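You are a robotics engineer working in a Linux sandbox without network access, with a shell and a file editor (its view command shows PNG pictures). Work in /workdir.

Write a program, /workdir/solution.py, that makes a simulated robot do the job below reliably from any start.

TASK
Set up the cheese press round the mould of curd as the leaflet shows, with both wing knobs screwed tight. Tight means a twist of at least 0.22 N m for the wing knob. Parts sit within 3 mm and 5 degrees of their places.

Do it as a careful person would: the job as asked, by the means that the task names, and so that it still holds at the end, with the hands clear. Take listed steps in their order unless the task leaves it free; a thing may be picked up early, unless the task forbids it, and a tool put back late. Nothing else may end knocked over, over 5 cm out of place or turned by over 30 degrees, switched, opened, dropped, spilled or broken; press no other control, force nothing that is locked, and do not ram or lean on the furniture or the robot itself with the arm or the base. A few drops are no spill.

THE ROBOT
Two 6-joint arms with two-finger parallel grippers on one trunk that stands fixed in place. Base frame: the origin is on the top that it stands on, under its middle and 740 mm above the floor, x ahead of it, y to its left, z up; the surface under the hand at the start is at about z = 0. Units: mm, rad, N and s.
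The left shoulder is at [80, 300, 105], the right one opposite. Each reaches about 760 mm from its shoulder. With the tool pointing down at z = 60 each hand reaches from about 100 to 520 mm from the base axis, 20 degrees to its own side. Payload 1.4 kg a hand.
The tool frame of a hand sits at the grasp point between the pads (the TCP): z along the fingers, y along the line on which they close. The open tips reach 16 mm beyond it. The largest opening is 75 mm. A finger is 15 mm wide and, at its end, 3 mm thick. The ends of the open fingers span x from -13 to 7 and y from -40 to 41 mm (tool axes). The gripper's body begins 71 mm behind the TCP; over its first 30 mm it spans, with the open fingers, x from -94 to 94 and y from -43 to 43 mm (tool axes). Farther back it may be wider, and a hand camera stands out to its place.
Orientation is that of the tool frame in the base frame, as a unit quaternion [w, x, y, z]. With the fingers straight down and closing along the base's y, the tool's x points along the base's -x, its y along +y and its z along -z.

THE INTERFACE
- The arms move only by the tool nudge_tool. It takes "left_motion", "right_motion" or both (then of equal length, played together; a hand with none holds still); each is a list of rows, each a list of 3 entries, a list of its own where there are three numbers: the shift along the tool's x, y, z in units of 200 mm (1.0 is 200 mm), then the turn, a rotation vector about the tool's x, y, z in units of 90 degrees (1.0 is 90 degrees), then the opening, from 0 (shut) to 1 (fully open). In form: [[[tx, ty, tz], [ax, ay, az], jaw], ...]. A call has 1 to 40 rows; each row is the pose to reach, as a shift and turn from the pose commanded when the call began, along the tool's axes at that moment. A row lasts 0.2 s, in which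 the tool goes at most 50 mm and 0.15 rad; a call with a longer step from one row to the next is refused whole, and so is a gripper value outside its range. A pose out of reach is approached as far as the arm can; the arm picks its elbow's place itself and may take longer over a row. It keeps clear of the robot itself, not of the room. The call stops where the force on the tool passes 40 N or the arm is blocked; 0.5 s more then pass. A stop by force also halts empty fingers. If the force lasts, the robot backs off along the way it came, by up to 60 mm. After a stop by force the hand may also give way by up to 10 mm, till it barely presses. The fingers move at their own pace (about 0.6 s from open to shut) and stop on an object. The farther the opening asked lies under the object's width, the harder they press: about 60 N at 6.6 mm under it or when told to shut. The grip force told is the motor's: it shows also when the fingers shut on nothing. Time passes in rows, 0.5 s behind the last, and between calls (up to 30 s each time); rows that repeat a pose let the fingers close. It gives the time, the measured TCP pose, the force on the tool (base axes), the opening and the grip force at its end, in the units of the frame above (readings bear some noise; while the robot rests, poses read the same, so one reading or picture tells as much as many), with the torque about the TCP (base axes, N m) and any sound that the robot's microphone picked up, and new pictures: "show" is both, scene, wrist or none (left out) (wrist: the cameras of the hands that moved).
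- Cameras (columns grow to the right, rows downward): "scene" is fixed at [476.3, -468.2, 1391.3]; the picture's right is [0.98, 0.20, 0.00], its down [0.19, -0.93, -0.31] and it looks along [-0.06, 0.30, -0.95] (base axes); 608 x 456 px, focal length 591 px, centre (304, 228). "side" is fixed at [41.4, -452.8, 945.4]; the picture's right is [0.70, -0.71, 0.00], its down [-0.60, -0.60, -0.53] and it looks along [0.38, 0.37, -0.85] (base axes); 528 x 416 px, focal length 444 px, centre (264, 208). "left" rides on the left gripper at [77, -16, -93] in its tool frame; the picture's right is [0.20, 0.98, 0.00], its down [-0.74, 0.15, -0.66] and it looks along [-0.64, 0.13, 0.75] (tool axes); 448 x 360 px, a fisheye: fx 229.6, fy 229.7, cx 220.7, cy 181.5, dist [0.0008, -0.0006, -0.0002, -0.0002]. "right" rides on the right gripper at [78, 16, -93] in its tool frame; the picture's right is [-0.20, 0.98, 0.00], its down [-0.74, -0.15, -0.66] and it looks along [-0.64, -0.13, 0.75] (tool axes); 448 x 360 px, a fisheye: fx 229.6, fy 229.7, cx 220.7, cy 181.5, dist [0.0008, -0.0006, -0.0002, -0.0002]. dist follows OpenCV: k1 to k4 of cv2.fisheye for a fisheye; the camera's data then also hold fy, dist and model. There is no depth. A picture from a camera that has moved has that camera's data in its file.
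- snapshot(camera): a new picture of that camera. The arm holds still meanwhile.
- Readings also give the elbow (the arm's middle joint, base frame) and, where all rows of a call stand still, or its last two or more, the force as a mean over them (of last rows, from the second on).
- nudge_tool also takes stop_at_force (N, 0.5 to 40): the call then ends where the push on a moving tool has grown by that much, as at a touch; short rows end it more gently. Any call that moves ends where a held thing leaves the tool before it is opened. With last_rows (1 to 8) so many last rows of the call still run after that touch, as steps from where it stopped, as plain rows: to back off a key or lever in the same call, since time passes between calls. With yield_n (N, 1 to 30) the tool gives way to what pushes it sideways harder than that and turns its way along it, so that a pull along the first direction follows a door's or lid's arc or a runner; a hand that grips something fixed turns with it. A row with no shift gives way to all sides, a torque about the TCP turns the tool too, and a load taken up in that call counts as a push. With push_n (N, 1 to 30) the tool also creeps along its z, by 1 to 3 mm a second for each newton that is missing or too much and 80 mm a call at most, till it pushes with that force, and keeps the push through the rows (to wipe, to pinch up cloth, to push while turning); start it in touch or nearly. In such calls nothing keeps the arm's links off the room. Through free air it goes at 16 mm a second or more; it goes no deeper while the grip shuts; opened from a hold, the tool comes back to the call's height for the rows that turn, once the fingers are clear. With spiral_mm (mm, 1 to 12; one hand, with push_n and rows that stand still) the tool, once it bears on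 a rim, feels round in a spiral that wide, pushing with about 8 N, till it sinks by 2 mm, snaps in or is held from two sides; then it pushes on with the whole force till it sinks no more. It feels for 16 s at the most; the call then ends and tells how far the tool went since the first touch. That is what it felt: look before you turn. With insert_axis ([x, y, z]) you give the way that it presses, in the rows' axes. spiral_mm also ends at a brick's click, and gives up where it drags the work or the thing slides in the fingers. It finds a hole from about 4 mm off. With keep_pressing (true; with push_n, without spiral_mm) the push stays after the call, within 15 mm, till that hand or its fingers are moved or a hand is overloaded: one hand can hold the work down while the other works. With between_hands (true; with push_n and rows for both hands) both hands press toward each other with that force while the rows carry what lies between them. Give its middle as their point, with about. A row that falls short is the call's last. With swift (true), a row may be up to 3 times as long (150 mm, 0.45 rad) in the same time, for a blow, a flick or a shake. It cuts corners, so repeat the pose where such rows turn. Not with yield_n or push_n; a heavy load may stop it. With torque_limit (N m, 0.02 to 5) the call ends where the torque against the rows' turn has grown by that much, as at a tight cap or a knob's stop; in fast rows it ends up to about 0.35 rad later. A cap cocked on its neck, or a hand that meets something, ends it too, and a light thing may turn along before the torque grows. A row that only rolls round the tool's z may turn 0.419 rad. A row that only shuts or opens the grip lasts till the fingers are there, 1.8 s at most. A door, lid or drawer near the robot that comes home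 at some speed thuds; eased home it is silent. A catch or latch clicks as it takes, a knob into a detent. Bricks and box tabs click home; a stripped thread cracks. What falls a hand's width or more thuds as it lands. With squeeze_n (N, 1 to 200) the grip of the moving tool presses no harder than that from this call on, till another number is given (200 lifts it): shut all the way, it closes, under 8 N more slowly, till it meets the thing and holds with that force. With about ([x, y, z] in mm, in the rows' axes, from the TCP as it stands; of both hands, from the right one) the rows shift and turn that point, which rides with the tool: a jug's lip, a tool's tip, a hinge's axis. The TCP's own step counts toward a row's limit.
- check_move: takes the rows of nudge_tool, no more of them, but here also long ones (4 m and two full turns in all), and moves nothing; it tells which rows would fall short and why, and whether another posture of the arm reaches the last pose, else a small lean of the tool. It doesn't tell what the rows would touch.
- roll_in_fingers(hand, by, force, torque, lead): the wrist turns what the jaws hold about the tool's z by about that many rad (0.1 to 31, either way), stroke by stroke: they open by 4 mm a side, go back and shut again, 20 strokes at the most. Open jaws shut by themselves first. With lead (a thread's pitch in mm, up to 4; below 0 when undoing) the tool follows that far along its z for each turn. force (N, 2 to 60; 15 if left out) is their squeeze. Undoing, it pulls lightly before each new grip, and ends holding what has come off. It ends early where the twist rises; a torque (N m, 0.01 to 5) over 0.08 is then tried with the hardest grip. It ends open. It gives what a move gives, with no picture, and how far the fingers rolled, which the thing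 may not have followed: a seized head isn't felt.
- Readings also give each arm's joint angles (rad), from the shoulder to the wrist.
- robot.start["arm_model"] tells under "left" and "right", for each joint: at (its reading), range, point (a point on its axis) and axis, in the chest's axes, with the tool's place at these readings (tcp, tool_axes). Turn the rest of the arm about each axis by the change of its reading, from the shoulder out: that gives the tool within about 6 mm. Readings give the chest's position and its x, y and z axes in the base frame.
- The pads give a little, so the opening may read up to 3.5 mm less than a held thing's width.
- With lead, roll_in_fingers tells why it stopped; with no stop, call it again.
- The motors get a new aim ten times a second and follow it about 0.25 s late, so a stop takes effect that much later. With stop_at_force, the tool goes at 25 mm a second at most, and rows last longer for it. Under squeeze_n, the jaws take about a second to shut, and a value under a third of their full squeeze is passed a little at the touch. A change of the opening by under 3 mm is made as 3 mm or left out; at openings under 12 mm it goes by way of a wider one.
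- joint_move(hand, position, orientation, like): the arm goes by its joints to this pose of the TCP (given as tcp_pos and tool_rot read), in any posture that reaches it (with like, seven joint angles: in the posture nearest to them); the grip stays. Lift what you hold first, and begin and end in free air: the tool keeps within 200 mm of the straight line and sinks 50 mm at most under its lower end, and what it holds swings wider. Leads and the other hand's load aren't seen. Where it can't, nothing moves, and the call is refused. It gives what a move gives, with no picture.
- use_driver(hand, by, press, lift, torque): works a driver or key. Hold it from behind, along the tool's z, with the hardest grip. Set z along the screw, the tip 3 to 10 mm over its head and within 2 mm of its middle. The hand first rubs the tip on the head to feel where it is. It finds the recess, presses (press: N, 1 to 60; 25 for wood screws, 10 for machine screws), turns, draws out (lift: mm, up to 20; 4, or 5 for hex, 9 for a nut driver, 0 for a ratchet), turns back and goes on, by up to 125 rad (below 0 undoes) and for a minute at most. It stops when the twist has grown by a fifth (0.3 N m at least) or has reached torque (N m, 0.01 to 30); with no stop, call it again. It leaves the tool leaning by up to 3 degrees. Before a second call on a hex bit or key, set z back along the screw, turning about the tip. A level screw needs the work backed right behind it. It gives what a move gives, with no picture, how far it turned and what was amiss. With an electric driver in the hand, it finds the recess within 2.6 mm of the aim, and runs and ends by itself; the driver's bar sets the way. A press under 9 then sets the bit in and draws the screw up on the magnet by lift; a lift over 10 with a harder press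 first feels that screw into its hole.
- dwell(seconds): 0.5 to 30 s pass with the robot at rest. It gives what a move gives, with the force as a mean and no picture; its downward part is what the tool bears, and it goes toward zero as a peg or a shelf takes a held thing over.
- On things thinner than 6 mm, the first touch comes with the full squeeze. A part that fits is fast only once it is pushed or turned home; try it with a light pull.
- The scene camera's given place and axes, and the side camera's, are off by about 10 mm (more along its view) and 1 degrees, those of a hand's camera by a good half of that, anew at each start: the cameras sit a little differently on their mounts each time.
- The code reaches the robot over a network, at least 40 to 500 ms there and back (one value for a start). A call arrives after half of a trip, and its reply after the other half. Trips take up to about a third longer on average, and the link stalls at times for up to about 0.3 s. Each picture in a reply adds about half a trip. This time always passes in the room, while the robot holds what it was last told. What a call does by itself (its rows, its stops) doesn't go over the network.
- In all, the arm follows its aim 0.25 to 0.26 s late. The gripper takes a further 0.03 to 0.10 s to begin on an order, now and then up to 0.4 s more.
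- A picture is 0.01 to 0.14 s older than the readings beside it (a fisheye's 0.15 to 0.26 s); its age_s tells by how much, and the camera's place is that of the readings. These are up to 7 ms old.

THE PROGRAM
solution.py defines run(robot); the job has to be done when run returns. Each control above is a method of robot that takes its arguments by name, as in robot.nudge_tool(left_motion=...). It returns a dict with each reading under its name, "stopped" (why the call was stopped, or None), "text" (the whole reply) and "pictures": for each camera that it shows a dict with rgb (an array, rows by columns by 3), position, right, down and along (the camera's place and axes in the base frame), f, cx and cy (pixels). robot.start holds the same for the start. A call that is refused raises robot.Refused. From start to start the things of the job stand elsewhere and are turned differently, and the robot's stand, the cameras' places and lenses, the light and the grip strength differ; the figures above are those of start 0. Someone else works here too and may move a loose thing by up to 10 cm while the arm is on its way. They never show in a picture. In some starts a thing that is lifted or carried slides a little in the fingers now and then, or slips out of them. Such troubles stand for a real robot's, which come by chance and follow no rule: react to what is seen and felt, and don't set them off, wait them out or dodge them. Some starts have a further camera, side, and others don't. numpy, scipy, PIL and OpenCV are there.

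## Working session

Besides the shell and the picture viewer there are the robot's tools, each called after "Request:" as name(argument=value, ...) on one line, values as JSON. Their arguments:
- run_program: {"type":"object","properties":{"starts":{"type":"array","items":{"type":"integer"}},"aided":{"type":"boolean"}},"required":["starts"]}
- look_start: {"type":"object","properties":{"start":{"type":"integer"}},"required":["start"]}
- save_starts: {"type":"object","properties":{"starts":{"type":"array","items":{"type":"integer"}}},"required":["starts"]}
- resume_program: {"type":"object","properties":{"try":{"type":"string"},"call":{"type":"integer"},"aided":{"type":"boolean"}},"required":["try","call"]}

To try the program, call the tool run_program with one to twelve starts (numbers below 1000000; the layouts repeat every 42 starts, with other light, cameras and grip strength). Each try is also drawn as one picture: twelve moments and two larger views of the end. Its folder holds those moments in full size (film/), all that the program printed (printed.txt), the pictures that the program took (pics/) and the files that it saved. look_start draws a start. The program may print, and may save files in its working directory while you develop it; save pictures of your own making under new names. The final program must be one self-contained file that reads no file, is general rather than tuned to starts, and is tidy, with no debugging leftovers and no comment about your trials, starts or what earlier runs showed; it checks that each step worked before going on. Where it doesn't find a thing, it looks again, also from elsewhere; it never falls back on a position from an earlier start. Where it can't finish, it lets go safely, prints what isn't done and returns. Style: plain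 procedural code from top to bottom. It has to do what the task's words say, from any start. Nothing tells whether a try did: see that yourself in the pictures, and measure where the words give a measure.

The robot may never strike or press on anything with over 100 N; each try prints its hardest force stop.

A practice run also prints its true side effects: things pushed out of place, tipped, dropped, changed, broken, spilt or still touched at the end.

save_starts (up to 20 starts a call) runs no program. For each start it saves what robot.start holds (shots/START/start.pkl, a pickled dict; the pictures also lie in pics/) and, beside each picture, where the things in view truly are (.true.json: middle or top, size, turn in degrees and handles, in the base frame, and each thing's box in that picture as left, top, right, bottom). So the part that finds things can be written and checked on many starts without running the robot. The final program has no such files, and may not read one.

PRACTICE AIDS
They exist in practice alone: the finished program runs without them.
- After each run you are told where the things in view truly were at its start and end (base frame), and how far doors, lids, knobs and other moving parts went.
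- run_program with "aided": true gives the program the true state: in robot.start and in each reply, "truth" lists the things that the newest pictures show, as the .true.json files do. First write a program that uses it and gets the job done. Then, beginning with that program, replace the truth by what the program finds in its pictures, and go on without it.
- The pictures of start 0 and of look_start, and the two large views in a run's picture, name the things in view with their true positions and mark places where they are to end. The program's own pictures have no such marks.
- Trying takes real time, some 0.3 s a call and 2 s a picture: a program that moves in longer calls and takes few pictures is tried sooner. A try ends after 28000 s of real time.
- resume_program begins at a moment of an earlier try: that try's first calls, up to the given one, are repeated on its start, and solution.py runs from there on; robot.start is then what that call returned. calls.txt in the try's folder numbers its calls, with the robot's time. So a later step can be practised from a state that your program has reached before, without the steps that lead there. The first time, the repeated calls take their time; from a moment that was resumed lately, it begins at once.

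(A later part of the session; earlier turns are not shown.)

```bash
cd /workdir && cat src/i_grasp.py src/j_steps.py
```

```text
# ---------------------------------------------------------------- grasps

WEIGHT = dict(dish=1.0, mould=3.0, follower=0.8, block=0.4, wooden_bar=0.9, metal_bar=1.6, spring=0.2, washer=0.0, knob=0.15, pin=0.1)
LIFT = dict(pin=40.0)
SPREAD = 18.0


def grasp(point, depth, tilt, width, turn=0, roll=0, cost=0.0):
    """The tool's pose on a part, with angles in degrees: the pads' middle line meets the point `depth` from the tips."""
    R = rz(turn * DEG) @ rx(roll * DEG) @ ry(-tilt * DEG) @ DOWN
    return Record(T=pose(R, np.array(point, float) - R @ [-0.42 * depth, 0, 16 - 0.9 * depth]), width=width,
                  cost=cost + 0.3 * (abs(tilt * DEG) - 0.3) ** 2)


def turns(count):
    return np.array([pose(rz(2 * np.pi * k / count)) for k in range(count)])


def bar_grasps(width, height, reach):
    """Grasps of a bar by its edges, deep or shallow, and by its faces."""
    places, tilts = range(-60, 61, 12), [*range(-30, 30, 15), *range(28, 80, 6)]
    return ([grasp((x, 0, z), depth, t, width, cost=(x / reach) ** 2 + extra) for x in places for t in tilts
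             for z, depth, extra in ((max(height - 5.5, 5), 7.5, 0), (height - 2.5, 6, 1))]
            + [grasp((x, side * (width / 2 - 9), height / 2), 10, t, height, 0, -90 * side, (x / 90) ** 2)
               for x in places for t in range(-30, 46, 15) for side in (1, -1)])


STEEP, SLANTED = (-15, 0, 10, 20, 28, 35, 42, 48), (0, 10, 20, 28, 35, 42, 46, 50, 54, 60, 66, 72, 80, 90, 105, 120)
GRASPS = dict(
    dish=[grasp(rz(a * DEG) @ (3 * np.tan((t - 20) * DEG), side * 58, 15.5), 5, t, 3, a) for t in STEEP for side in (1, -1)
          for a in range(0, 360, 15) if abs(wrap(a - 90 * (1 + side), 360)) > 40],
    mould=[grasp((8 * np.tan((t - 20) * DEG), side * 43, 63), 8, t, 4.5) for t in STEEP for side in (1, -1)],
    follower=[grasp((0, 0, z), 8, t, 42.5, cost=0.05 * (z - 28)) for t in STEEP + (54,) for z in (28, 32)],
    block=[grasp((0, 0, 16), 8, t, 56) for t in STEEP + (54,)],
    wooden_bar=bar_grasps(2 * D["wy"], D["wh"], 45),
    metal_bar=bar_grasps(2 * D["my"], D["mz"], 35),
    spring=[grasp((0, 0, 25), depth, t, 21, cost=0.06 * (9 - depth)) for t in SLANTED for depth in (9, 5)],
    washer=[grasp((0, 0, 2.3), 5, t, 26.5) for t in SLANTED[:12]],
    knob=[grasp((0, 0, 17), depth, t, 48, 90, cost=0.08 * (8 - depth)) for t in SLANTED + (-75, -90, -105, -120) for depth in (8, 4.5)],
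    pin=[grasp((0, 0, 76), 7, t, 17) for t in SLANTED],
)
SYMMETRY = dict(dish=turns(1), mould=turns(24), follower=turns(24), block=turns(24), wooden_bar=turns(2), metal_bar=turns(2),
                spring=np.concatenate([turns(24), shift(0, 0, D["sh"]) @ pose(rx(np.pi)) @ turns(24)]), washer=turns(24),
                knob=turns(2), pin=turns(24))


def opening_for(width):
    return min(width + (SPREAD if width > 4 else 14), 75)


def strain(hand, tools, widths, spread, ignore=(), extra=()):
    """A cost for each series of tool poses (shape n, k, 4, 4) by how near it comes to things and to the joints' ends."""
    qs = joints_for(hand, tools)
    room = joint_room(qs).min(1)
    cost = np.where(room > 0.05, 0.1 / np.maximum(room, 0.05) + 0.12 * ((qs[:, 0, 4] - np.pi / 2) ** 2 + qs[:, 0, 5] ** 2), np.inf)
    for width in set(widths):
        good = np.flatnonzero((room > 0.05) & (widths == width) & (tools[:, 0, 2, 3] > 5))
        if len(good):
            balls = hand_balls(hand, opening_for(width) + spread)
            near = clearance(hand, qs[good].reshape(-1, 6), balls, ignore, extra, False, 12).reshape(len(good), -1).min(1)
            cost[good] += np.where(near > 1, 3 / np.maximum(near, 1), np.inf)
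    return np.where(tools[:, 0, 2, 3] > 5, cost, np.inf)


def pick_costs(hand, name, where):
    """For each grasp of a part that lies at `where`: the cost of taking it so, and the best of the part's symmetries."""
    kind = frames[name].kind
    grasps, symmetry = GRASPS[kind], SYMMETRY[kind]
    at = (where @ symmetry[None] @ np.array([g.T for g in grasps])[:, None]).reshape(-1, 4, 4)
    widths = np.repeat([g.width for g in grasps], len(symmetry))
    costs = 6 * at[:, 2, 1] ** 2 * (kind in ROUND)
    good = (costs < 1) & (at[:, 2, 2] < 0.2) & (joint_room(joints_for(hand, shift(0, 0, LIFT.get(kind, 30)) @ at)) > 0.04)
    tools = np.stack([at[good] @ shift(0, 0, -back) for back in (0, 22, 60)], 1)
    costs[good] += strain(hand, tools, widths[good], 0, [name], [(kind, where)])
    costs = np.where(good, costs, np.inf).reshape(len(grasps), -1)
    return costs.min(1), costs.argmin(1)


def place_costs(hand, name, seat, held_at, widths):
    """For each tool pose on the part: the cost of putting the part in its seat so, the best way round, and the drop."""
    parts = np.array([seat_pose(seat, way) for way in seat.ways])
    at, widths = (parts[None] @ held_at[:, None]).reshape(-1, 4, 4), np.repeat(widths, len(parts))
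    rise = seat.entry() - seat.height()
    costs = strain(hand, np.stack([shift(0, 0, rise + up) @ at for up in (0, 20)], 1), widths, -10, [name])
    costs += np.tile(seat.way_costs, len(held_at))
    drops, lowest = np.zeros(len(at)), np.full(len(at), np.inf)
    for drop in seat.drops:
        todo = np.flatnonzero(np.isfinite(costs) & (lowest > 0.8 + 0.05 * drop))
        low = shift(0, 0, drop) @ at[todo]
        tools = np.stack([low, shift(0, 0, (rise - drop) / 2) @ low, low @ shift(0, 0, -20), low @ shift(0, 0, -45)], 1)
        cost = strain(hand, tools, widths[todo], -6, [name]) + 0.05 * drop
        better = todo[cost < lowest[todo]]
        lowest[better], drops[better] = cost[cost < lowest[todo]], drop
    costs, drops = (costs + lowest).reshape(len(held_at), -1) / 2, drops.reshape(len(held_at), -1)
    return costs.min(1), costs.argmin(1), drops[np.arange(len(held_at)), costs.argmin(1)]


def free_spots(name):
    """Places on the top, the handiest first, where a part could be set down clear of everything."""
    grid = np.array([(x, y, 5.0) for x in range(170, 480, 25) for y in range(-450, 451, 25)])
    room = np.min([solid_distance(solid, grid) for solid in FIXTURES], 0)
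    for other in set(things()) - {name}:
        for solid in MODELS[frames[other].kind].solids:
            room = np.minimum(room, np.min([solid_distance(solid, apply(inv(world(other)), grid + UP * z)) for z in (0, 12)], 0))
    room -= MODELS[frames[name].kind].radius
    cost = np.where(room > 20, norm(grid[:, :2] - (250, 0)) / 300 - np.minimum(room, 90) / 60, np.inf)
    spots = []
    while np.isfinite(cost.min()) and len(spots) < 7:
        spots.append(grid[cost.argmin(), :2])
        cost[norm(grid[:, :2] - spots[-1]) < 90] = np.inf
    return spots


def stopovers(name):
    """Batches of poses in which a part may be set down to be taken anew: first high on the press, then on the top."""
    kind = frames[name].kind
    support = dict(wooden_bar="block", spring="wooden_bar", metal_bar="wooden_bar").get(kind)
    if support:
        top = apply(world(support), MODELS[support].middle * [1, 1, 2])
        angles = [0] if kind == "spring" else np.array([25, 40, 55, 125, 140, 155]) * DEG
        yield [pose(rz(heading(world("base")[:3, 0]) + a), top) for a in angles]
    for spot in free_spots(name):
        yield [shift(*spot, 0) @ turn @ rest for rest in RESTING[kind] for turn in turns(1 if kind in ROUND and rest[2, 2] > 0.9 else 8)
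               if kind != "pin" or rest[2, 2] < 0.9]


def plan_transfer(name, seat):
    """Chooses the hand and the grasp that take a part to its seat, or else to a spot from where other grasps will."""
    kind, hands = frames[name].kind, list(SIDE)
    grasps = GRASPS[kind]
    own, widths, tools = np.array([g.cost for g in grasps]), np.array([g.width for g in grasps]), np.array([g.T for g in grasps])
    seating = np.concatenate([place_costs(hand, name, seat, tools, widths)[0] + own for hand in hands])
    stops, costs, symmetries = [], [], []
    for count, batch in enumerate(itertools.chain([[world(name)]], stopovers(name))):
        for where in batch:
            found = [pick_costs(hand, name, where) for hand in hands]
            stops.append(where)
            costs.append(np.concatenate([cost for cost, _ in found]))
            symmetries.append(np.concatenate([symmetry for _, symmetry in found]))
        table = np.array(costs)
        onward = np.tile(seating, (len(stops) + 1, 1))
        for _ in range(2):
            to_go = (table + onward.min(0)).min(1)
            onward[1:] = 0.5 * table + np.tile(own, 2) + 2 + to_go[:, None]
            onward[1] = np.inf
        stop, choice = divmod((table[0] + onward).argmin(), len(seating))
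        cost = table[0, choice] + onward[stop, choice]
        if cost < 4.5 + 2 * min(count, 1) + 0.7 * count:
            break
    return Record(hand=hands[choice // len(grasps)], grasp=grasps[choice % len(grasps)], symmetry=SYMMETRY[kind][symmetries[0][choice]],
                  cost=cost, spot=stops[stop - 1] @ SYMMETRY[kind][symmetries[stop - 1][choice]] if stop else None)


# ---------------------------------------------------------------- taking a part

def rest_at(name, T, mm, parent=None, height=0.3, lean=0.2 * DEG):
    put(name, T, (0, height, lean, 0), parent, frames[name].kind if name in frames else name.split()[0])
    shaken(name, mm)


def sight(hand, name):
    if look(hand, name).get(name, 0) < SEEN:
        raise Setback(f"the {name} isn't where it was")


def pick(name, plan):
    hand, grip, arm = plan.hand, plan.grasp, arms[plan.hand]
    leaning = 0.1 < abs(world(name)[2, 1]) < 0.9
    rest_at(name, world(name) @ plan.symmetry, 3, None, *((1.5, 2 * DEG) if leaning else ()))
    expected = world(name)

    def tool(back):
        return world(name) @ grip.T @ shift(0, 0, -back)

    standoffs = np.array([shift(0, 0, up) @ tool(back) for back, up in ((85, 25), (80, 0), (60, 0))])
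    qs = joints_for(hand, standoffs)
    good = joint_room(qs) > 0.05
    good[good] = clearance(hand, qs[good], hand_balls(hand, 75)) > 15
    travel(hand, standoffs[np.r_[good[:-1], True].argmax()], max(opening_for(grip.width), 50))
    sight(hand, name)
    if way_length(expected, world(name)) > 40:
        raise Setback(f"the {name} has moved")
    glide(hand, tool(28), 20, jaws=opening_for(grip.width) / 75)
    sight(hand, name)
    glide(hand, tool(12), 8)
    settle(hand, tool(12), 1.5, tries=2)
    glide(hand, tool(0), 6)
    settle(hand, tool(0), 1.0, tries=2)
    set_jaws(hand, 0)
    note("closed", name, round(arm.gap, 1), (inv(grip.T) @ inv(world(name)) @ world(hand))[:3, 3])  #D
    if abs(arm.gap - grip.width + 1) > 4:
        let_go(hand, opening_for(grip.width))
        shaken(name, 6)
        raise Setback(f"the fingers didn't close on the {name}")
    grasped = inv(world(name)) @ world(hand)
    across = grip.T[:3, 1]
    grasped[:3, :3] = turn_onto(grasped[:3, 1], across) @ grasped[:3, :3]
    grasped[:3, 3] -= across * (across @ (grasped[:3, 3] - grip.T[:3, 3]))
    put(name, world(hand) @ inv(grasped), (0.2, 0.2, 0, 0), hand)
    slid(name, 2.0)
    arm.held, arm.weight, arm.held_gap, arm.width = name, WEIGHT[frames[name].kind], arm.gap, grip.width
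    glide(hand, shift(0, 0, LIFT.get(frames[name].kind, 30)) @ world(hand), 8)
    note("lifted", name, round(arm.gap, 1), "bias", arm.bias / DEG)  #D
    check_hold(hand)


def check_hold(hand):
    arm = arms[hand]
    if arm.gap < arm.held_gap - 2.5 - 0.05 * arm.held_gap or arm.gap < 0.5:
        raise Setback(f"the {arm.held} has slipped out")


def let_go(hand, opening, parent=None):
    """Opens the fingers and draws them back."""
    arm, name = arms[hand], arms[hand].held
    if name:
        rest_at(name, world(name), 1.5, parent, 1.5, 1 * DEG)
        arm.held = None
        drive(hand, [arm.q], learn=False)
    set_jaws(hand, opening)
    glide(hand, world(hand) @ shift(0, 0, -45), 14)


# ---------------------------------------------------------------- putting a part in its seat

def seat_pose(seat, way, height=None):
    """The part's pose over its seat, upright and turned the given way, with its foot at that height."""
    guide = world(seat.guide)
    place = apply(guide, np.array([seat.x, 0, seat.guide_z]))
    return pose(rz(heading(guide[:3, 0])), (*place[:2], seat.height() if height is None else height)) @ way


def make_seat(kind, guide, guide_z, support, support_z, x=0.0, drops=(0,)):
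    """A seat: the part goes in at the height `guide_z` of its guide and comes to rest at `support_z` on its support."""
    ways, costs = turns(2 if kind in ("dish", "wooden_bar", "metal_bar") else 24), 0.0
    if kind == "dish":
        outward = -(world(guide) @ ways)[:, 0, 1]
        costs = np.where(outward > 0.5, np.inf, 0)
    leans = dict(washer=(0, 6, 12, 17), spring=(0, 3)).get(kind, (0,))
    return Record(guide=guide, guide_z=guide_z, x=x, drops=drops,
                  ways=np.array([way @ pose(ry(-lean * DEG)) for lean in leans for way in ways]),
                  way_costs=np.concatenate([costs + np.full(len(ways), 0.12 * lean) for lean in leans]),
                  entry=lambda: world(guide)[2, 3] + guide_z, height=lambda: world(support)[2, 3] + support_z)


def lower_into(hand, name, seat):
    """Brings the held part over its seat, lines it up by both hand cameras, and lowers it in. Returns its way round."""
    arm, other, kind = arms[hand], OTHER[hand], frames[name].kind
    slid(name, 1.0)
    look(hand, name)
    cost, way, drop = (v[0] for v in place_costs(hand, name, seat, inv(frames[name].T)[None], [arm.width]))
    note("place", name, "cost", round(cost, 2), "drop", drop)  #D
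    if not np.isfinite(cost):
        raise Setback(f"the {name} can't be put in as it is held")

    def tool(height):
        return seat_pose(seat, seat.ways[way], height) @ inv(frames[name].T)

    def holes():
        return apply(frames[name].T, np.array([[-ROD_X, 0, 0], [ROD_X, 0, 0]]) if kind.endswith("bar") else np.zeros((1, 3)))

    travel(hand, tool(seat.entry() + 20))
    check_hold(hand)
    slid(name, 2.0)
    look(hand, name)
    targets = [apply(seat_pose(seat, turn, seat.entry() + up), np.array([x, 0, 0])) for up in (3, 10) for turn in turns(2)
               for x in ((ROD_X + 21,) if kind.endswith("bar") else (0,))]
    watched = False and go_and_see(other, targets, 170, 0.5, targets[0] - world(hand + " camera")[:3, 3], [tool(seat.entry()), tool(seat.height() + drop)])
    cameras = [other] * watched + [hand]
    glide(hand, tool(seat.entry() + 10), 8)
    for attempt in range(4):
        for _ in range(3):
            for camera in cameras:
                look(camera, name, seat.guide)
            off = settle(hand, tool(seat.entry() + 6), 2.5, holes(), tries=0)
            settle(hand, tool(seat.entry() + 6), 0.6, holes())
            note("lined up", round(off, 1), (apply(world(hand), holes()) - apply(tool(seat.entry()), holes())).round(1).tolist())  #D
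            if off < 2.5:
                break
        check_hold(hand)
        if feel_in(hand, name, tool, holes(), seat):
            break
        glide(hand, tool(seat.entry() + 8), 6)
        slid(name, 1.5)
        shaken("base", 1.0)
    else:
        raise Setback(f"the {name} doesn't go in")
    return tool, drop, cameras


def feel_in(hand, name, tool, holes, seat):
    """Lowers the part on to the mouth of its seat and, if it stays there, rubs it round till it sinks in."""
    arm, entry = arms[hand], seat.entry()
    depth = min(8.0, entry - seat.height())

    def sunk():
        note("sunk", (apply(world(hand), holes) - apply(tool(entry), holes)).round(1).tolist(), link.reply[hand + "_contact_force"])  #D
        return entry - world(name)[2, 3]

    glide(hand, tool(entry + 2), 3)
    settle(hand, tool(entry + 2), 0.6, holes, tries=2)
    glide(hand, tool(entry - depth), 2.5, learn=False)
    if sunk() > 0.55 * depth:
        return True
    press = give(hand, arm.q, -1.5 * UP, holes.mean(0))
    for radius in (2.0, 3.5, 5.0):
        angles = np.arange(20) * np.pi / 4
        circle_path = [shift(*(radius * min(1, (k + 1) / 4, (19 - k) / 4) * np.array([np.cos(a), np.sin(a)])), 0) @ tool(entry - 3) for k, a in enumerate(angles)]
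        drive(hand, joints_for(hand, np.array(circle_path)), press, learn=False)
        if sunk() > 0.55 * depth:
            return True
    return False


def place(hand, name, seat):
    arm = arms[hand]
    tool, drop, cameras = lower_into(hand, name, seat)
    glide(hand, tool(seat.height() + drop + 3), 7, learn=False)
    note("lowered", (world(hand) - tool(seat.height()))[:3, 3], link.reply[hand + "_contact_force"])  #D
    arm.weight *= 0.5
    glide(hand, tool(seat.height() + drop - 2 * (drop == 0)), 3, learn=False)
    note("seated", (world(hand) - tool(seat.height()))[:3, 3], link.reply[hand + "_contact_force"])  #D
    yaw = heading((world(name) @ inv(seat_pose(seat, np.eye(4))))[:3, 0])
    let_go(hand, opening_for(arm.width) - 6, "base")
    rest_at(name, seat_pose(seat, pose(rz(yaw))), 1.5, "base", 2.0, 1 * DEG)
    shaken("base", 1.0)
    for camera in cameras:
        look(camera, name)
    note("placed", name, (inv(world("base")) @ world(name))[:3, 3], "seat z", round(seat.height(), 1))  #D


def set_down(hand, name, where):
    def tool(up):
        return shift(0, 0, up) @ where @ inv(frames[name].T)

    look(hand, name)
    travel(hand, tool(30))
    check_hold(hand)
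    look(hand, name)
    glide(hand, tool(6), 8)
    settle(hand, tool(5), 1.5, tries=1)
    glide(hand, tool(-1), 3, learn=False)
    let_go(hand, opening_for(arms[hand].width))
    rest_at(name, where, 4)


def fetch(name, seat):
    """Takes a part with a grasp that suits its seat, if need be after setting it down elsewhere; returns the hand."""
    for _ in range(3):
        plan = plan_transfer(name, seat)
        note("plan", name, plan.hand, "cost", round(plan.cost, 2), "tilt", round(np.degrees(np.arccos(-plan.grasp.T[2, 2]))), plan.grasp.T[:3, 3], None if plan.spot is None else plan.spot[:3, 2:].T)  #D
        if not np.isfinite(plan.cost):
            raise Setback(f"there is no way to take the {name}")
        park(OTHER[plan.hand])
        pick(name, plan)
        if plan.spot is None:
            return plan.hand
        set_down(plan.hand, name, plan.spot)
    raise Setback(f"no grasp of the {name} suits its seat")
```

```bash
cd /workdir && cat src/y_run.py src/z_dev.py build.py dev.py dv.py rp.py plantest.py show.py t8.py
```

```text
# ---------------------------------------------------------------- the job

def seat_of(name):
    kind, d = name.split()[0], Record(**D)
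    x = ROD_X * (1 if name.endswith("1") else -1)
    if kind == "dish":
        return make_seat(kind, "base", d.ringz + 3, "base", d.bh)
    if kind == "mould":
        return make_seat(kind, "dish", 10, "dish", 4)
    if kind == "follower":
        return make_seat(kind, "mould", d.mh, "mould", d.curd, drops=(0, 4, 8))
    if kind == "block":
        return make_seat(kind, "follower", d.fph, "follower", d.fbh)
    if kind == "wooden_bar":
        return make_seat(kind, "base", d.rodtop, "block", d.kh, drops=(0, 4, 12, 25, 40))
    if kind == "spring":
        return make_seat(kind, "base", d.rodtop, "wooden_bar", d.wh, x, drops=(0, 10, 25, 40))
    if kind == "metal_bar":
        return make_seat(kind, "base", d.rodtop, "spring 1", d.sh, drops=(0, 6, 12))
    if kind == "washer":
        return make_seat(kind, "base", d.rodtop, "metal_bar", d.mz, x, drops=(4, 8, 12))
    if kind == "knob":
        return make_seat(kind, "base", d.rodtop, "base", d.rodtop - 6, x)
    return make_seat(kind, "metal_bar", d.mz, "wooden_bar", d.wh, drops=(0, 10, 20))


ORDER = ["dish", "mould", "follower", "block", "wooden_bar", "spring 1", "spring 2", "metal_bar", "washer 1", "washer 2", "knob 1", "knob 2", "pin"]


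def run(robot):
    link.robot = robot
    done = dev_start(robot)  #D
    for name in ORDER:
        if name in done: continue  #D
        dev_step(name, done)  #D
        if name.startswith("knob"): break  #D
        for attempt in range(4):
            try:
                seat = seat_of(name)
                hand = fetch(name, seat)
                place(hand, name, seat)
                break
            except Setback as why:
                print(name, why); note("SETBACK", why)
                if any(arm.held for arm in arms.values()): return
                dev_find(name)
        else:
            return
        done.append(name)
        dev_truth(name)  #D


# ---------------------------------------------------------------- development only
import glob, os, pickle, sys, time
sys.path.insert(0, "/workdir")
np.set_printoptions(precision=2, suppress=True, linewidth=170)
KIND = {'cheese press base': 'base', 'whey dish': 'dish', 'curd mould': 'mould', 'follower disc': 'follower', 'pusher block': 'block', 'wooden pressing bar': 'wooden_bar', 'metal cross bar': 'metal_bar', 'press spring': 'spring', 'nylon washer': 'washer', 'wing knob': 'knob', 'gauge pin': 'pin', 'peg board': 'board', 'bar rest': 'rest', 'leaflet': 'leaflet'}
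DEV = Record(older=[], calls=0, views=0, truth=[], start=None, offline=False)


class Counting:
    def __init__(self, robot): self.robot = robot
    def __getattr__(self, key):
        f = getattr(self.robot, key)
        if not callable(f): return f
        def call(**kw):
            r = f(**kw); DEV.calls += 1
            if key == "snapshot" and r.get("truth"): DEV.older = (DEV.truth + DEV.older)[:60]; DEV.truth = r["truth"]
            return r
        return call


def note(*a):
    if DEV.offline: return
    with open("log.txt", "a") as f: print(f"[{DEV.calls} {link.reply.get('clock', 0):.0f}s]", *a, file=f)


def truth_pose(t):
    k = KIND[t['name']]; c = np.array(t['centre']); yaw = t['yaw'] * DEG
    if t['tilt'] > 60:
        return shift(c[0], c[1], 0) @ pose(rz(yaw)) @ RESTING[k][-1]
    T = pose(rz(yaw), [c[0], c[1], t['foot_top_z'][0]])
    if k == 'wooden_bar' and t['tilt'] > 2:
        to = rz(-yaw) @ (np.array([260, 130 if c[1] > -50 else -130, 0]) - c)
        if t['tilt'] > 15: return pose(rz(yaw) @ rx(np.sign((rz(-yaw) @ [1, 0, 0])[1]) * t['tilt'] * DEG), c) @ shift(0, 0, -9.1)
        return pose(rz(yaw) @ ry(-np.sign(to[0]) * t['tilt'] * DEG), c) @ shift(0, 0, -9.1)
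    return T @ shift(0, 8, 0) if k == 'dish' else T


def draw(view, names, s=2, rgb=None, crop=None, gamma=0.8, colours={}):
    im = (np.clip((view.rgb if rgb is None else rgb) / 255., 0, 1) ** gamma * 255).astype(np.uint8)[..., ::-1]
    im = cv2.resize(im, None, fx=s, fy=s, interpolation=cv2.INTER_CUBIC)
    for n in names:
        e = outline(view, n, 3.5)
        if len(e.points) < 1: continue
        for p in linearise(e)[0]: cv2.circle(im, tuple(((p + 0.5) * s * 16 - 8).astype(int)), 10 if s < 3 else 16, colours.get(n, (0, 255, 0)), -1, cv2.LINE_AA, 4)
    if crop is not None:
        c, r = crop; x0, y0 = int((c[0] - r) * s), int((c[1] - r) * s); w = int(2 * r * s)
        im = cv2.copyMakeBorder(im, w, w, w, w, 0)[y0 + w:y0 + 2 * w, x0 + w:x0 + 2 * w]
    return im[::-1, ::-1].copy() if view.fisheye else im


def dev_state():
    return dict(frames=frames, arms=arms, cov=belief.cov, calls=DEV.calls, views=DEV.views, extra={k: v for k, v in vars(link).items() if k not in ("robot", "reply")})


def load_state(s):
    frames.clear(); frames.update(s["frames"]); arms.clear(); arms.update(s["arms"]); belief.cov = s["cov"]
    DEV.calls, DEV.views = s["calls"], s["views"]; vars(link).update(s.get("extra", {}))


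def trace_view(view, found, wanted):
    if DEV.offline: return
    DEV.views += 1; os.makedirs("dbg", exist_ok=True); tag = f"dbg/{DEV.views:03d}_{view.camera.split()[0]}"
    s = dev_state(); s["cov"] = s["cov"].astype(np.float32)
    pickle.dump(dict(state=s, picture={**view.picture, "rgb": cv2.imencode(".png", view.picture["rgb"])[1]}, camera=view.camera, found=found, truth=DEV.truth), open(tag + ".pkl", "wb"))
    low = {n: round(a, 2) for n, a in found.items() if a < 0.4 or n in wanted}
    note("look", DEV.views, view.camera.split()[0], len(found), low)


def dev_truth(name):
    for t in DEV.truth:
        if KIND[t["name"]] in (frames[name].kind, "base"):
            note("  truth", KIND[t["name"]], t["centre"], t["foot_top_z"], t["yaw"], t["tilt"])
    note("  mine", world(name)[:3, 3], "base", world("base")[:3, 3], round(heading(world("base")[:3, 0]) / DEG, 1))


def dev_step(name, done):
    os.makedirs("ck", exist_ok=True)
    pickle.dump(dict(state=dev_state(), done=list(done), q={h: arms[h].q for h in arms}, clock=link.reply["clock"]), open(f"ck/{DEV.calls}.pkl", "wb"))
    note("=====", name, "checkpoint", DEV.calls)


def dev_start(robot):
    link.robot = Counting(robot); link.reply = robot.start
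    if robot.start["clock"] > 0.5:
        best = None
        for f in glob.glob("/workdir/runs/*/ck/*.pkl"):
            if os.path.dirname(os.path.dirname(f)) != open("/workdir/resume.txt").read().strip(): continue
            c = pickle.load(open(f, "rb")); d = sum(np.abs(c["q"][h] - read_joints(robot.start, h)).sum() for h in SIDE) + 1e-4 * abs(c["clock"] - robot.start["clock"])
            if best is None or d < best[0]: best = d, c, f
        load_state(best[1]["state"]); print("resumed", best[2], best[0]); take_readings(robot.start)
        return best[1]["done"]
    for hand in SIDE:
        add_hand(hand, read_joints(robot.start, hand), robot.start[hand + "_finger_gap"])
    import truth
    centre = [t for t in robot.start["truth"] if t["name"].startswith("cheese")][0]["centre"]
    known = [t for s in truth.starts() if any(t["centre"] == centre for t in truth.truth(s)) for t in truth.truth(s)]
    listed = []
    for t in robot.start["truth"] + known:
        if not any(o["name"] == t["name"] and norm(np.array(o["centre"]) - t["centre"]) < 8 for o in listed): listed.append(t)
    for t in listed:
        k = KIND[t["name"]]; n = k if k not in ("spring", "washer", "knob") else f"{k} {1 + sum(x.startswith(k) for x in frames)}"
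        if n not in frames: rest_at(n, truth_pose(t), 3)
    if "rest" not in frames:
        m, w = world("metal_bar"), world("wooden_bar")
        rest_at("rest", shift(0, 0, -14) @ m @ shift(0, 33 * np.sign((inv(m) @ w)[1, 3]), 0), 4)
    note(things())
    for hand in SIDE:
        look(hand)
    return []


def dev_find(name):
    for h in SIDE: park(h)
    take_view("scene")
    k = frames[name].kind
    ts = [t for t in DEV.truth + DEV.older if KIND[t["name"]] == k and not any(frames[o].kind == k and o != name and norm(apply(world(o), MODELS[k].middle) - t["centre"]) < 10 for o in things())]
    if ts:
        rest_at(name, truth_pose(ts[0]), 3); note("refound", name, ts[0]["centre"], ts[0]["tilt"])
#!/usr/bin/env python3
import sys,glob,re
mode=sys.argv[1] if len(sys.argv)>1 else 'dev'
text=''
for f in sorted(glob.glob('/workdir/src/[a-z]_*.py')):
    if mode=='final' and f.endswith('_dev.py'): continue
    text+=open(f).read()
if mode=='final': text=''.join(l for l in text.splitlines(True) if not l.rstrip().endswith('#D'))
else: text='import os\nos.environ["OMP_NUM_THREADS"]=os.environ["OPENBLAS_NUM_THREADS"]="1"\n'+text
compile(text,'solution.py','exec')
open('/workdir/solution.py','w').write(text); print(mode,text.count('\n'),'lines')
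import sys,glob,pickle,json,time,os
sys.path.insert(0,'/workdir')
_files=[f for f in sorted(glob.glob('/workdir/src/[a-z]_*.py'))]
for _f in _files: exec(compile(open(_f).read(),_f,'exec'))
from mont import mont
np.set_printoptions(precision=2,suppress=True,linewidth=170)
def all_truth(s,extra=()):
    import truth as tr
    out=tr.truth(s%42 if s!=60 else 60)
    for t in extra:
        if not any(o['name']==t['name'] and np.linalg.norm(np.array(o['centre'])-t['centre'])<3 for o in out): out.append(t)
    return out
def clear():
    frames.clear(); arms.clear(); belief.cov=np.zeros((0,0))
def put_truth(things,sig=(0.4,0.2,0.1*DEG,0.4*DEG)):
    names=[]
    for t in things:
        k=KIND[t['name']]
        if k not in MODELS or 3<t['tilt']<60: continue
        n=k if k not in('spring','washer','knob') else f"{k} {1+sum(x.startswith(k) for x in names)}"
        if n in names: continue
        put(n,truth_pose(t),sig,None,k); names.append(n)
    return names
def read_q(r,h):
    w,x,y,z=r[h+'_tool_rot']; T=pose(Rotation.from_quat([x,y,z,w]).as_matrix(),r[h+'_tcp_pos']); return ik(h,T)
def campose(p): 
    U,_,V=np.linalg.svd(np.array([p['right'],p['down'],p['along']]).T); return pose(U@V,p['position'])
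DEV.offline=True
def load_look(f):
    d=pickle.load(open(f,'rb')); load_state(d['state']); belief.cov=belief.cov.astype(float)
    p=dict(d['picture']); p['rgb']=cv2.imdecode(p['rgb'],1); v=make_view(d['camera'],p); v.picture=p
    return v,d
from dev import *
def who(hand,q=None,balls=None):
    q=arms[hand].q if q is None else q; balls=hand_balls(hand,arms[hand].gap) if balls is None else balls
    out={}; allt=things()
    for tag,b in(('hand',balls),('links',np.array([[0,0,-120.,-500]]))):
        base=clearance(hand,q[None],b,allt,other_arm=False)[0]; out[tag]=base
        for n in allt:
            v=clearance(hand,q[None],b,[m for m in allt if m!=n],other_arm=False)[0]
            if v<base: out[tag+':'+n]=v
    return {k:round(float(v),1) for k,v in out.items() if v<30}
def looks(run,ids):
    for i in ids:
        for f in glob.glob(f'runs/{run}*/dbg/{i:03d}_*.pkl'): yield (i,*load_look(f))
def tru(d,k): return [(t['centre'],t['yaw'],t['tilt']) for t in d['truth'] if KIND[t['name']]==k]
def rep(p,a,b):
    p='/workdir/src/'+p if '/' not in p else p
    s=open(p).read(); assert s.count(a)==1,(p,s.count(a),a); open(p,'w').write(s.replace(a,b))
def cut(p,a,b,new):
    p='/workdir/src/'+p if '/' not in p else p
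    s=open(p).read(); i=s.index(a); j=s.index(b,i) if b else len(s); open(p,'w').write(s[:i]+new+s[j:])
from dev import *
import truth
# offline: plan every step of a layout, assuming that each one works
def setup(s):
    clear(); st=truth.load(s); link.reply=st
    for h in SIDE: add_hand(h,ik(h,PARKED[h]),75)
    for t in truth.truth(s):
        k=KIND[t['name']]; n=k if k not in("spring","washer","knob") else f"{k} {1+sum(x.startswith(k) for x in frames)}"
        T=truth_pose(t)
        if n not in frames: rest_at(n,T,1)
    if 'rest' not in frames and 'metal_bar' in frames and 'wooden_bar' in frames:
        m,w=world('metal_bar'),world('wooden_bar'); rest_at('rest',shift(0,0,-14)@m@shift(0,33*np.sign((inv(m)@w)[1,3]),0),1)
if __name__=='__main__':
  for s in map(int,sys.argv[1:]):
    setup(s); out=[]; t0=time.process_time()
    for name in ORDER:
        seat=seat_of(name)
        if name not in frames: rest_at(name,seat_pose(seat,np.eye(4)),1); out.append(name+' ?'); continue
        p=plan_transfer(name,seat); txt=''
        for _ in range(3):
          if p.spot is not None:
            txt+=f'{p.hand[0]}{">^"[int(p.spot[2,3]>50)]}'; rest_at(name,p.spot,1); p=plan_transfer(name,seat)
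        c,w,d=place_costs(p.hand,name,seat,p.grasp.T[None],[p.grasp.width])
        out.append(f"{name[:2]+name[-1]} {txt}{p.hand[0]}{'S' if abs(p.grasp.T[2,1])>.9 else round(np.degrees(np.arccos(-p.grasp.T[2,2])))}/{p.cost:.1f}"+(f"d{d[0]:.0f}" if d[0] else ''))
        rest_at(name,seat_pose(seat,turns(24)[0] if name.startswith(('washer','spring')) else seat.ways[w[0]]),1)
    print(s,' '.join(out),f'{time.process_time()-t0:.0f}s',flush=True)
from dev import *
# show.py run ids [scale] [cols] [raw]
run=glob.glob(f'runs/{sys.argv[1]}*')[0]; ids=[]
for a in sys.argv[2].split(','): ids+=list(range(int(a.split('-')[0]),int(a.split('-')[-1])+1))
sc=float(sys.argv[3]) if len(sys.argv)>3 else 1.3; cols=int(sys.argv[4]) if len(sys.argv)>4 else 3; ims=[]
for i in ids:
    f=glob.glob(f'{run}/dbg/{i:03d}_*.pkl')
    if not f: continue
    v,d=load_look(f[0]); names=[n for n,fr in frames.items() if fr.kind and fr.kind!='palm'] if len(sys.argv)<6 else []
    im=draw(v,names,sc,v.picture['rgb'],colours={n:(0,0,255) for n,a in d['found'].items() if a<SEEN}); cv2.putText(im,os.path.basename(f[0])[:-4],(3,14),0,.5,(0,255,255)); ims.append(im)
mont(ims,cols,'v/a.png')
from dv import *
P=pickle.load(open('runs/012_start4/pics.pkl','rb')); ims=[]
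def balls_on(im,v,C,cs,rs,s,col):
    for c,r in zip(apply(inv(C),cs),rs):
        if c[2]<10: continue
        p=project(v,c); cv2.circle(im,tuple(((p+.5)*s).astype(int)),int(r*v.f/(norm(c) if v.fisheye else c[2])*s),col,1,cv2.LINE_AA)
sel=[p for p in P if p['tag']=='other'][::4]+[p for p in P if p['cam'] in('scene','side')]
for p in sel:
    clear(); r=p['reading']
    for h in SIDE: add_hand(h,read_q(r,h),r[h+'_finger_gap'])
    v=make_view('x',p['pic']); s=1.5; im=draw(v,[],s,p['pic']['rgb'],gamma=0.55)
    if v.fisheye: im=im[::-1,::-1].copy()
    for h in (['left'] if v.fisheye else SIDE):
        cs,rs=link_balls(h,arms[h].q); balls_on(im,v,campose(p['pic']),cs,rs,s,(0,255,0))
        b=np.vstack([BODY_BALLS[30:],CAMERA_BALLS[:1]*[1,SIDE[h],1,1]]); balls_on(im,v,campose(p['pic']),apply(world(h),b[:,:3]),b[:,3],s,(0,255,255))
    ims.append(im[::-1,::-1] if v.fisheye else im)
mont(ims,3,'v/a.png')
```

View /workdir/start0/pics/000_scene.png

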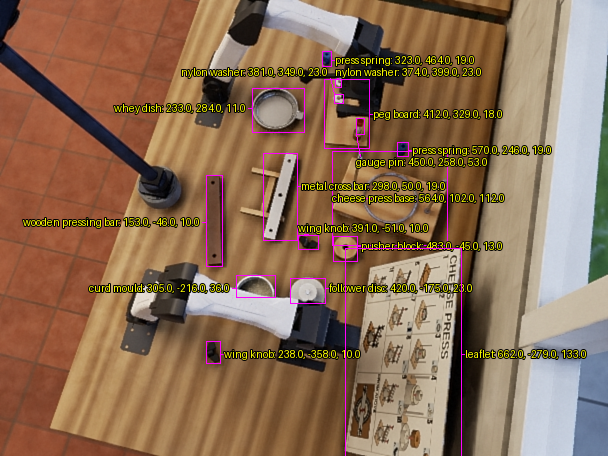

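View /workdir/v/a.png

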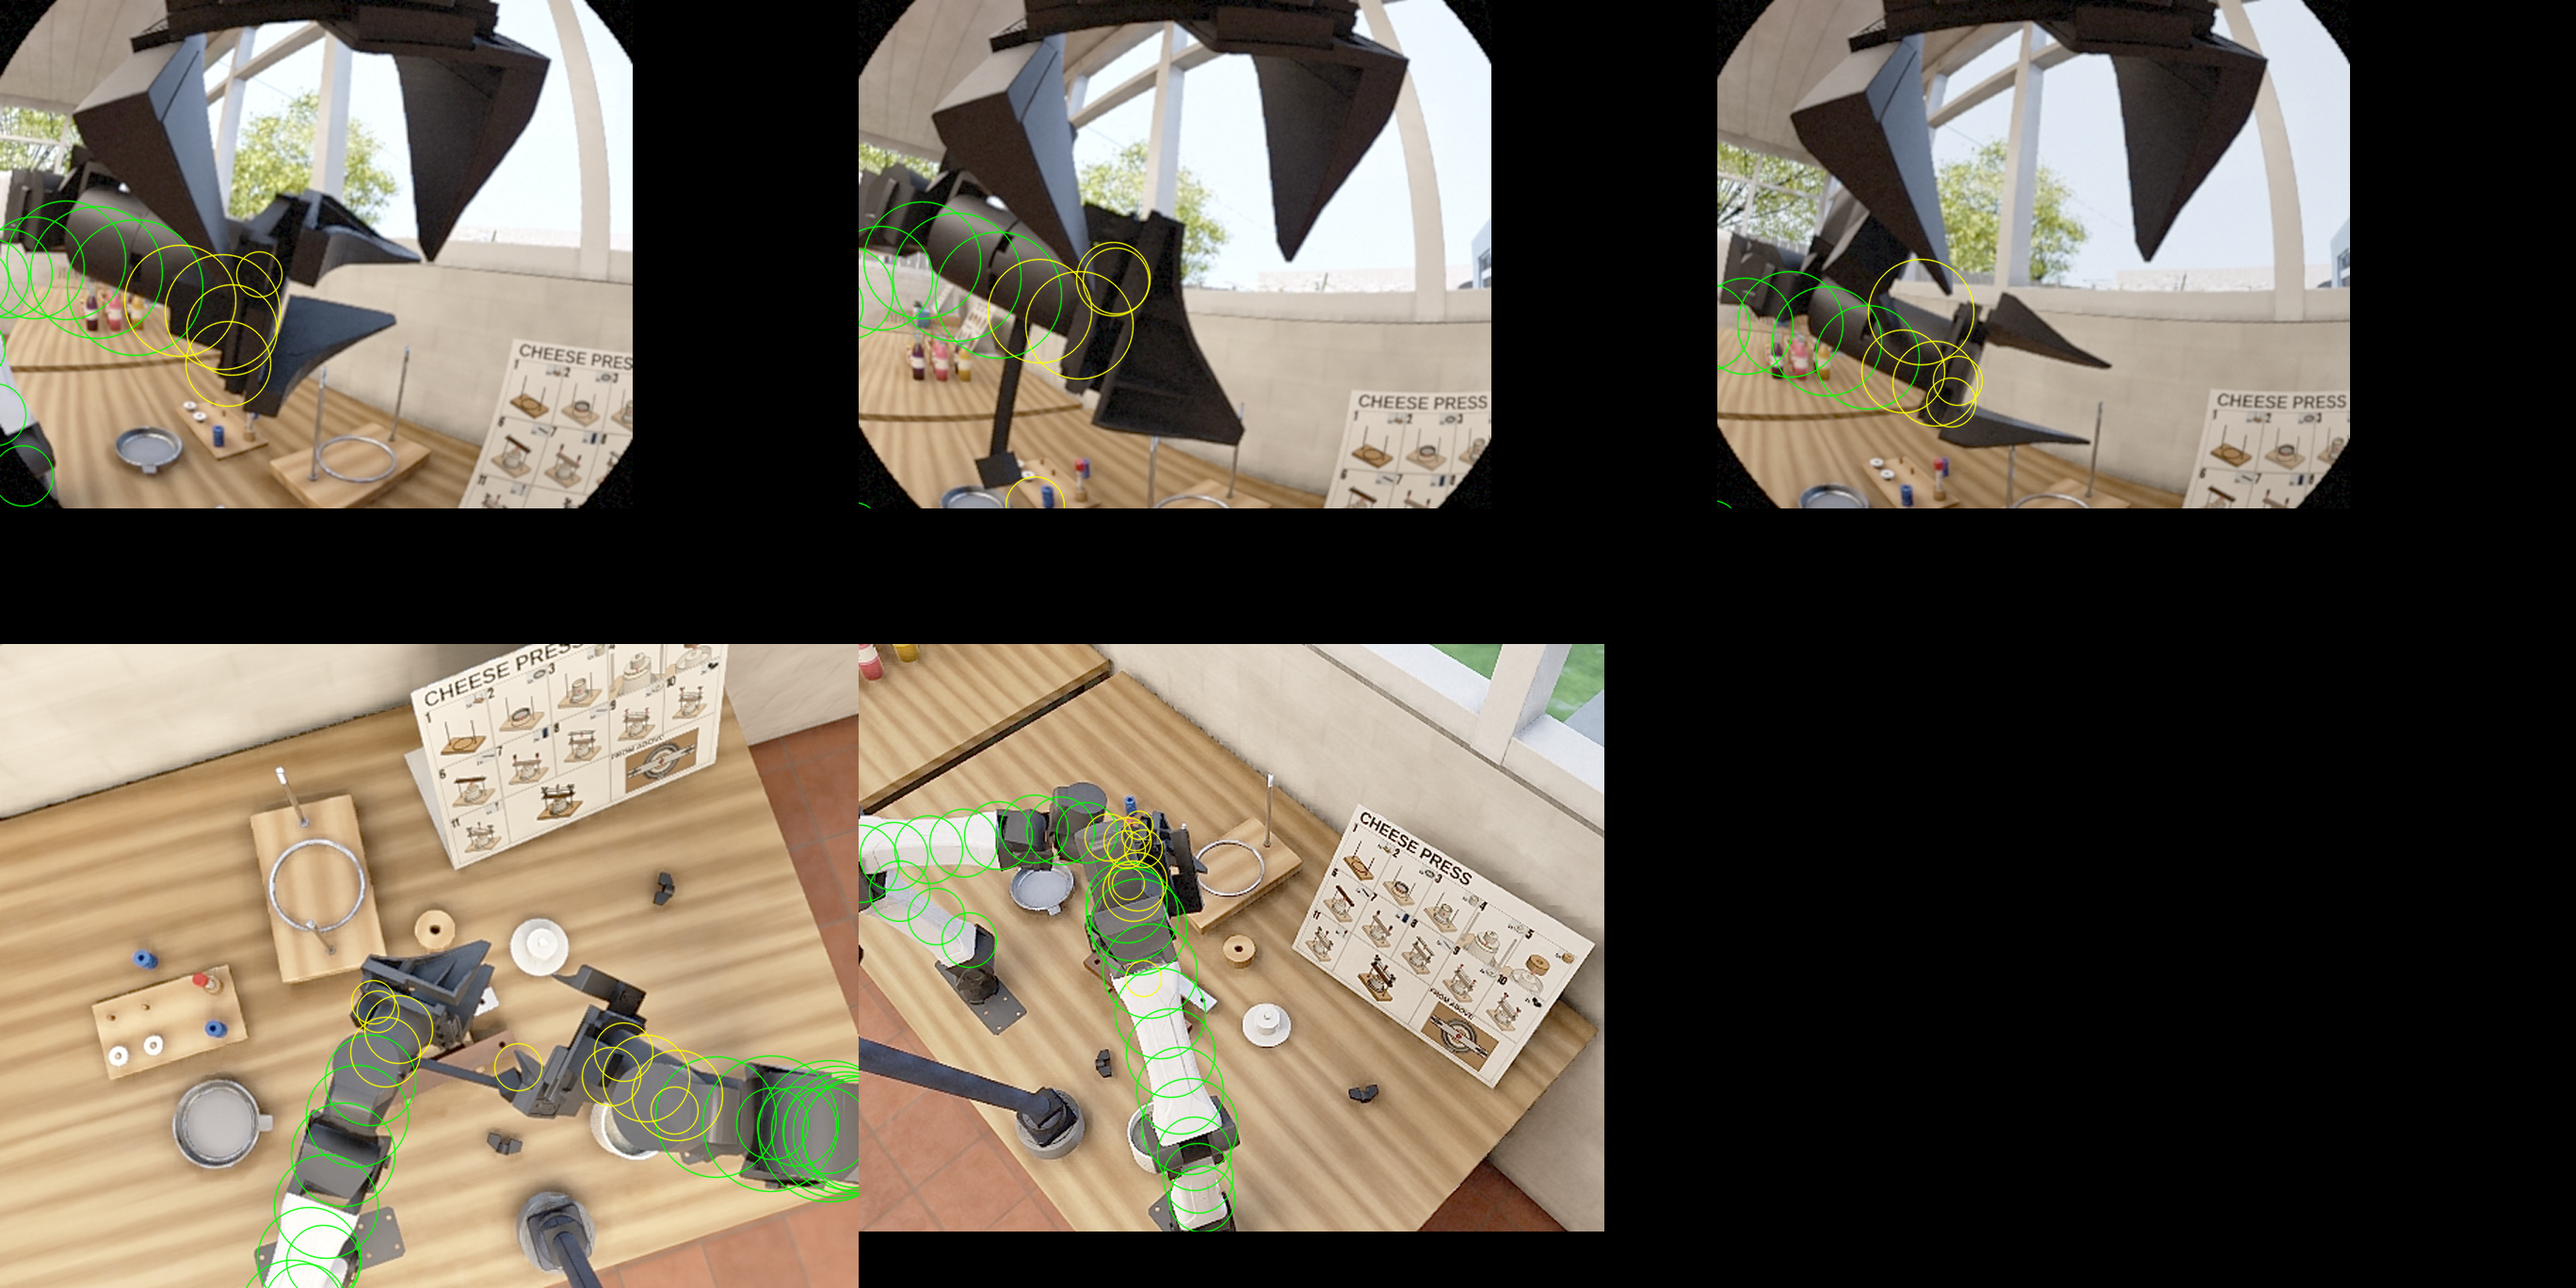

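```bash
cd /workdir && ls runs runs/018_start4 runs/018_start4/film; tail -30 runs/018_start4/log.txt; df -h /workdir | tail -1; cat mont.py truth.py
```

```text
runs:
004_start4
005_start0
006_start4
007_start4
008_start4
009_start0
009_start1
009_start2
009_start4
009_start5
009_start6
010_start2
010_start4
011_start4
012_start2
012_start4
012_start5
013_start28
013_start5
014_start28
014_start5
014_start6
015_start12
015_start28
016_start28
017_start28
018_start10
018_start28
018_start4

runs/018_start4:
calls.txt
ck
dbg
film
film.png
log.txt
pics
printed.txt
solution.py

runs/018_start4/film:
00_0s.png
01_23s.png
02_47s.png
03_70s.png
04_100s.png
05_125s.png
06_148s.png
07_195s.png
08_249s.png
09_313s.png
10_390s.png
11_476s.png
[291 434s] sunk [[1.3, 0.1, -6.5]] [2.5, -0.4, 2.5]
[292 434s] lowered [ 1.12 -0.47  7.77] [-0.4, 0.3, 0.8]
[293 436s] seated [ 2.01 -0.61  6.79] [1.9, -0.1, 1.5]
[297 440s] look 68 left 9 {'washer 1': 0.57}
[297 440s] placed washer 1 [ 94.38   0.44 210.53] seat z 206.6
[297 440s]   truth base [549.0, 175.0, 112.0] [0.0, 224.0] 176.0 0
[297 440s]   truth washer [455.0, 182.0, 210.0] [208.0, 213.0] -117.0 0
[297 440s]   truth washer [399.0, 454.0, 23.0] [20.0, 25.0] -90.0 0
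[297 440s]   mine [455.74 180.17 208.78] base [549.09 173.84  -2.12] 175.7
[297 440s] ===== washer 2 checkpoint 297
[297 440s] plan washer 2 left cost 2.73 tilt 50 [-10.16   0.     8.08] None
[299 444s] look 69 left 9 {'washer 2': 0.76, 'mould': 0.37}
[301 446s] look 70 left 5 {'washer 2': 0.6}
[304 451s] closed washer 2 23.8 [-2.15  0.02 -0.29]
[305 453s] lifted washer 2 23.8 bias [-0.15 -0.22 -0.2  -0.09 -0.19 -0.21]
[306 453s] look 71 left 5 {'washer 2': 0.81}
[306 453s] place washer 2 cost 1.73 drop 12.0
[308 458s] look 72 left 4 {'washer 2': 0.77}
[310 460s] look 73 left 4 {'washer 2': 0.83}
[313 464s] lined up 1.9 [[1.4, 0.3, 3.1]]
[317 469s] sunk [[-0.1, -0.4, -7.1]] [3.7, -1.2, 1.9]
[318 471s] lowered [ 0.34 -0.72 19.26] [-2.5, 0.1, -1.3]
[319 472s] seated [-0.96  0.74  8.85] [3.4, -0.1, 1.3]
[323 476s] look 74 left 4 {'washer 2': 0.53}
[323 476s] placed washer 2 [-95.6   -0.38 209.35] seat z 206.9
[323 476s]   truth base [549.0, 175.0, 112.0] [0.0, 224.0] 176.0 0
[323 476s]   truth washer [453.0, 182.0, 210.0] [208.0, 213.0] -118.0 0
[323 476s]   truth washer [644.0, 168.0, 210.0] [208.0, 213.0] -146.0 0
[323 476s]   mine [645.26 167.27 206.75] base [549.1  174.3   -2.22] 175.7
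[323 476s] ===== knob 1 checkpoint 323
/dev/vda        252G  2.1G   80G   3% /
import sys,cv2,numpy as np,glob
def mont(ims,cols,out,s=1.0):
    ims=[cv2.resize(i,None,fx=s,fy=s,interpolation=cv2.INTER_CUBIC if s>1 else cv2.INTER_AREA) if s!=1 else i for i in ims]
    H=max(i.shape[0] for i in ims); W=max(i.shape[1] for i in ims)
    rows=(len(ims)+cols-1)//cols
    M=np.zeros((rows*H,cols*W,3),np.uint8)
    for k,i in enumerate(ims): M[k//cols*H:k//cols*H+i.shape[0],k%cols*W:k%cols*W+i.shape[1]]=i
    cv2.imwrite(out,M)
if __name__=='__main__':
    # mont.py out cols scale files...
    ims=[]
    for f in sys.argv[4:]:
        i=cv2.imread(f)
        if 'left' in f or 'right' in f: i=i[::-1,::-1].copy()
        cv2.putText(i,f.split('/')[-1][:-4],(2,12),0,0.4,(0,255,255),1); ims.append(i)
    mont(ims,int(sys.argv[2]),sys.argv[1],float(sys.argv[3]))
import json,glob,os,pickle
def truth(s):
    out=[]
    for f in sorted(glob.glob(f'/workdir/shots/{s}/pics/*.true.json')):
        for t in json.load(open(f))['things']:
            if not any(o['name']==t['name'] and o['centre']==t['centre'] for o in out): out.append(t)
    return out
def starts():
    return sorted(int(d) for d in os.listdir('/workdir/shots'))
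def load(s): return pickle.load(open(f'/workdir/shots/{s}/start.pkl','rb'))
```

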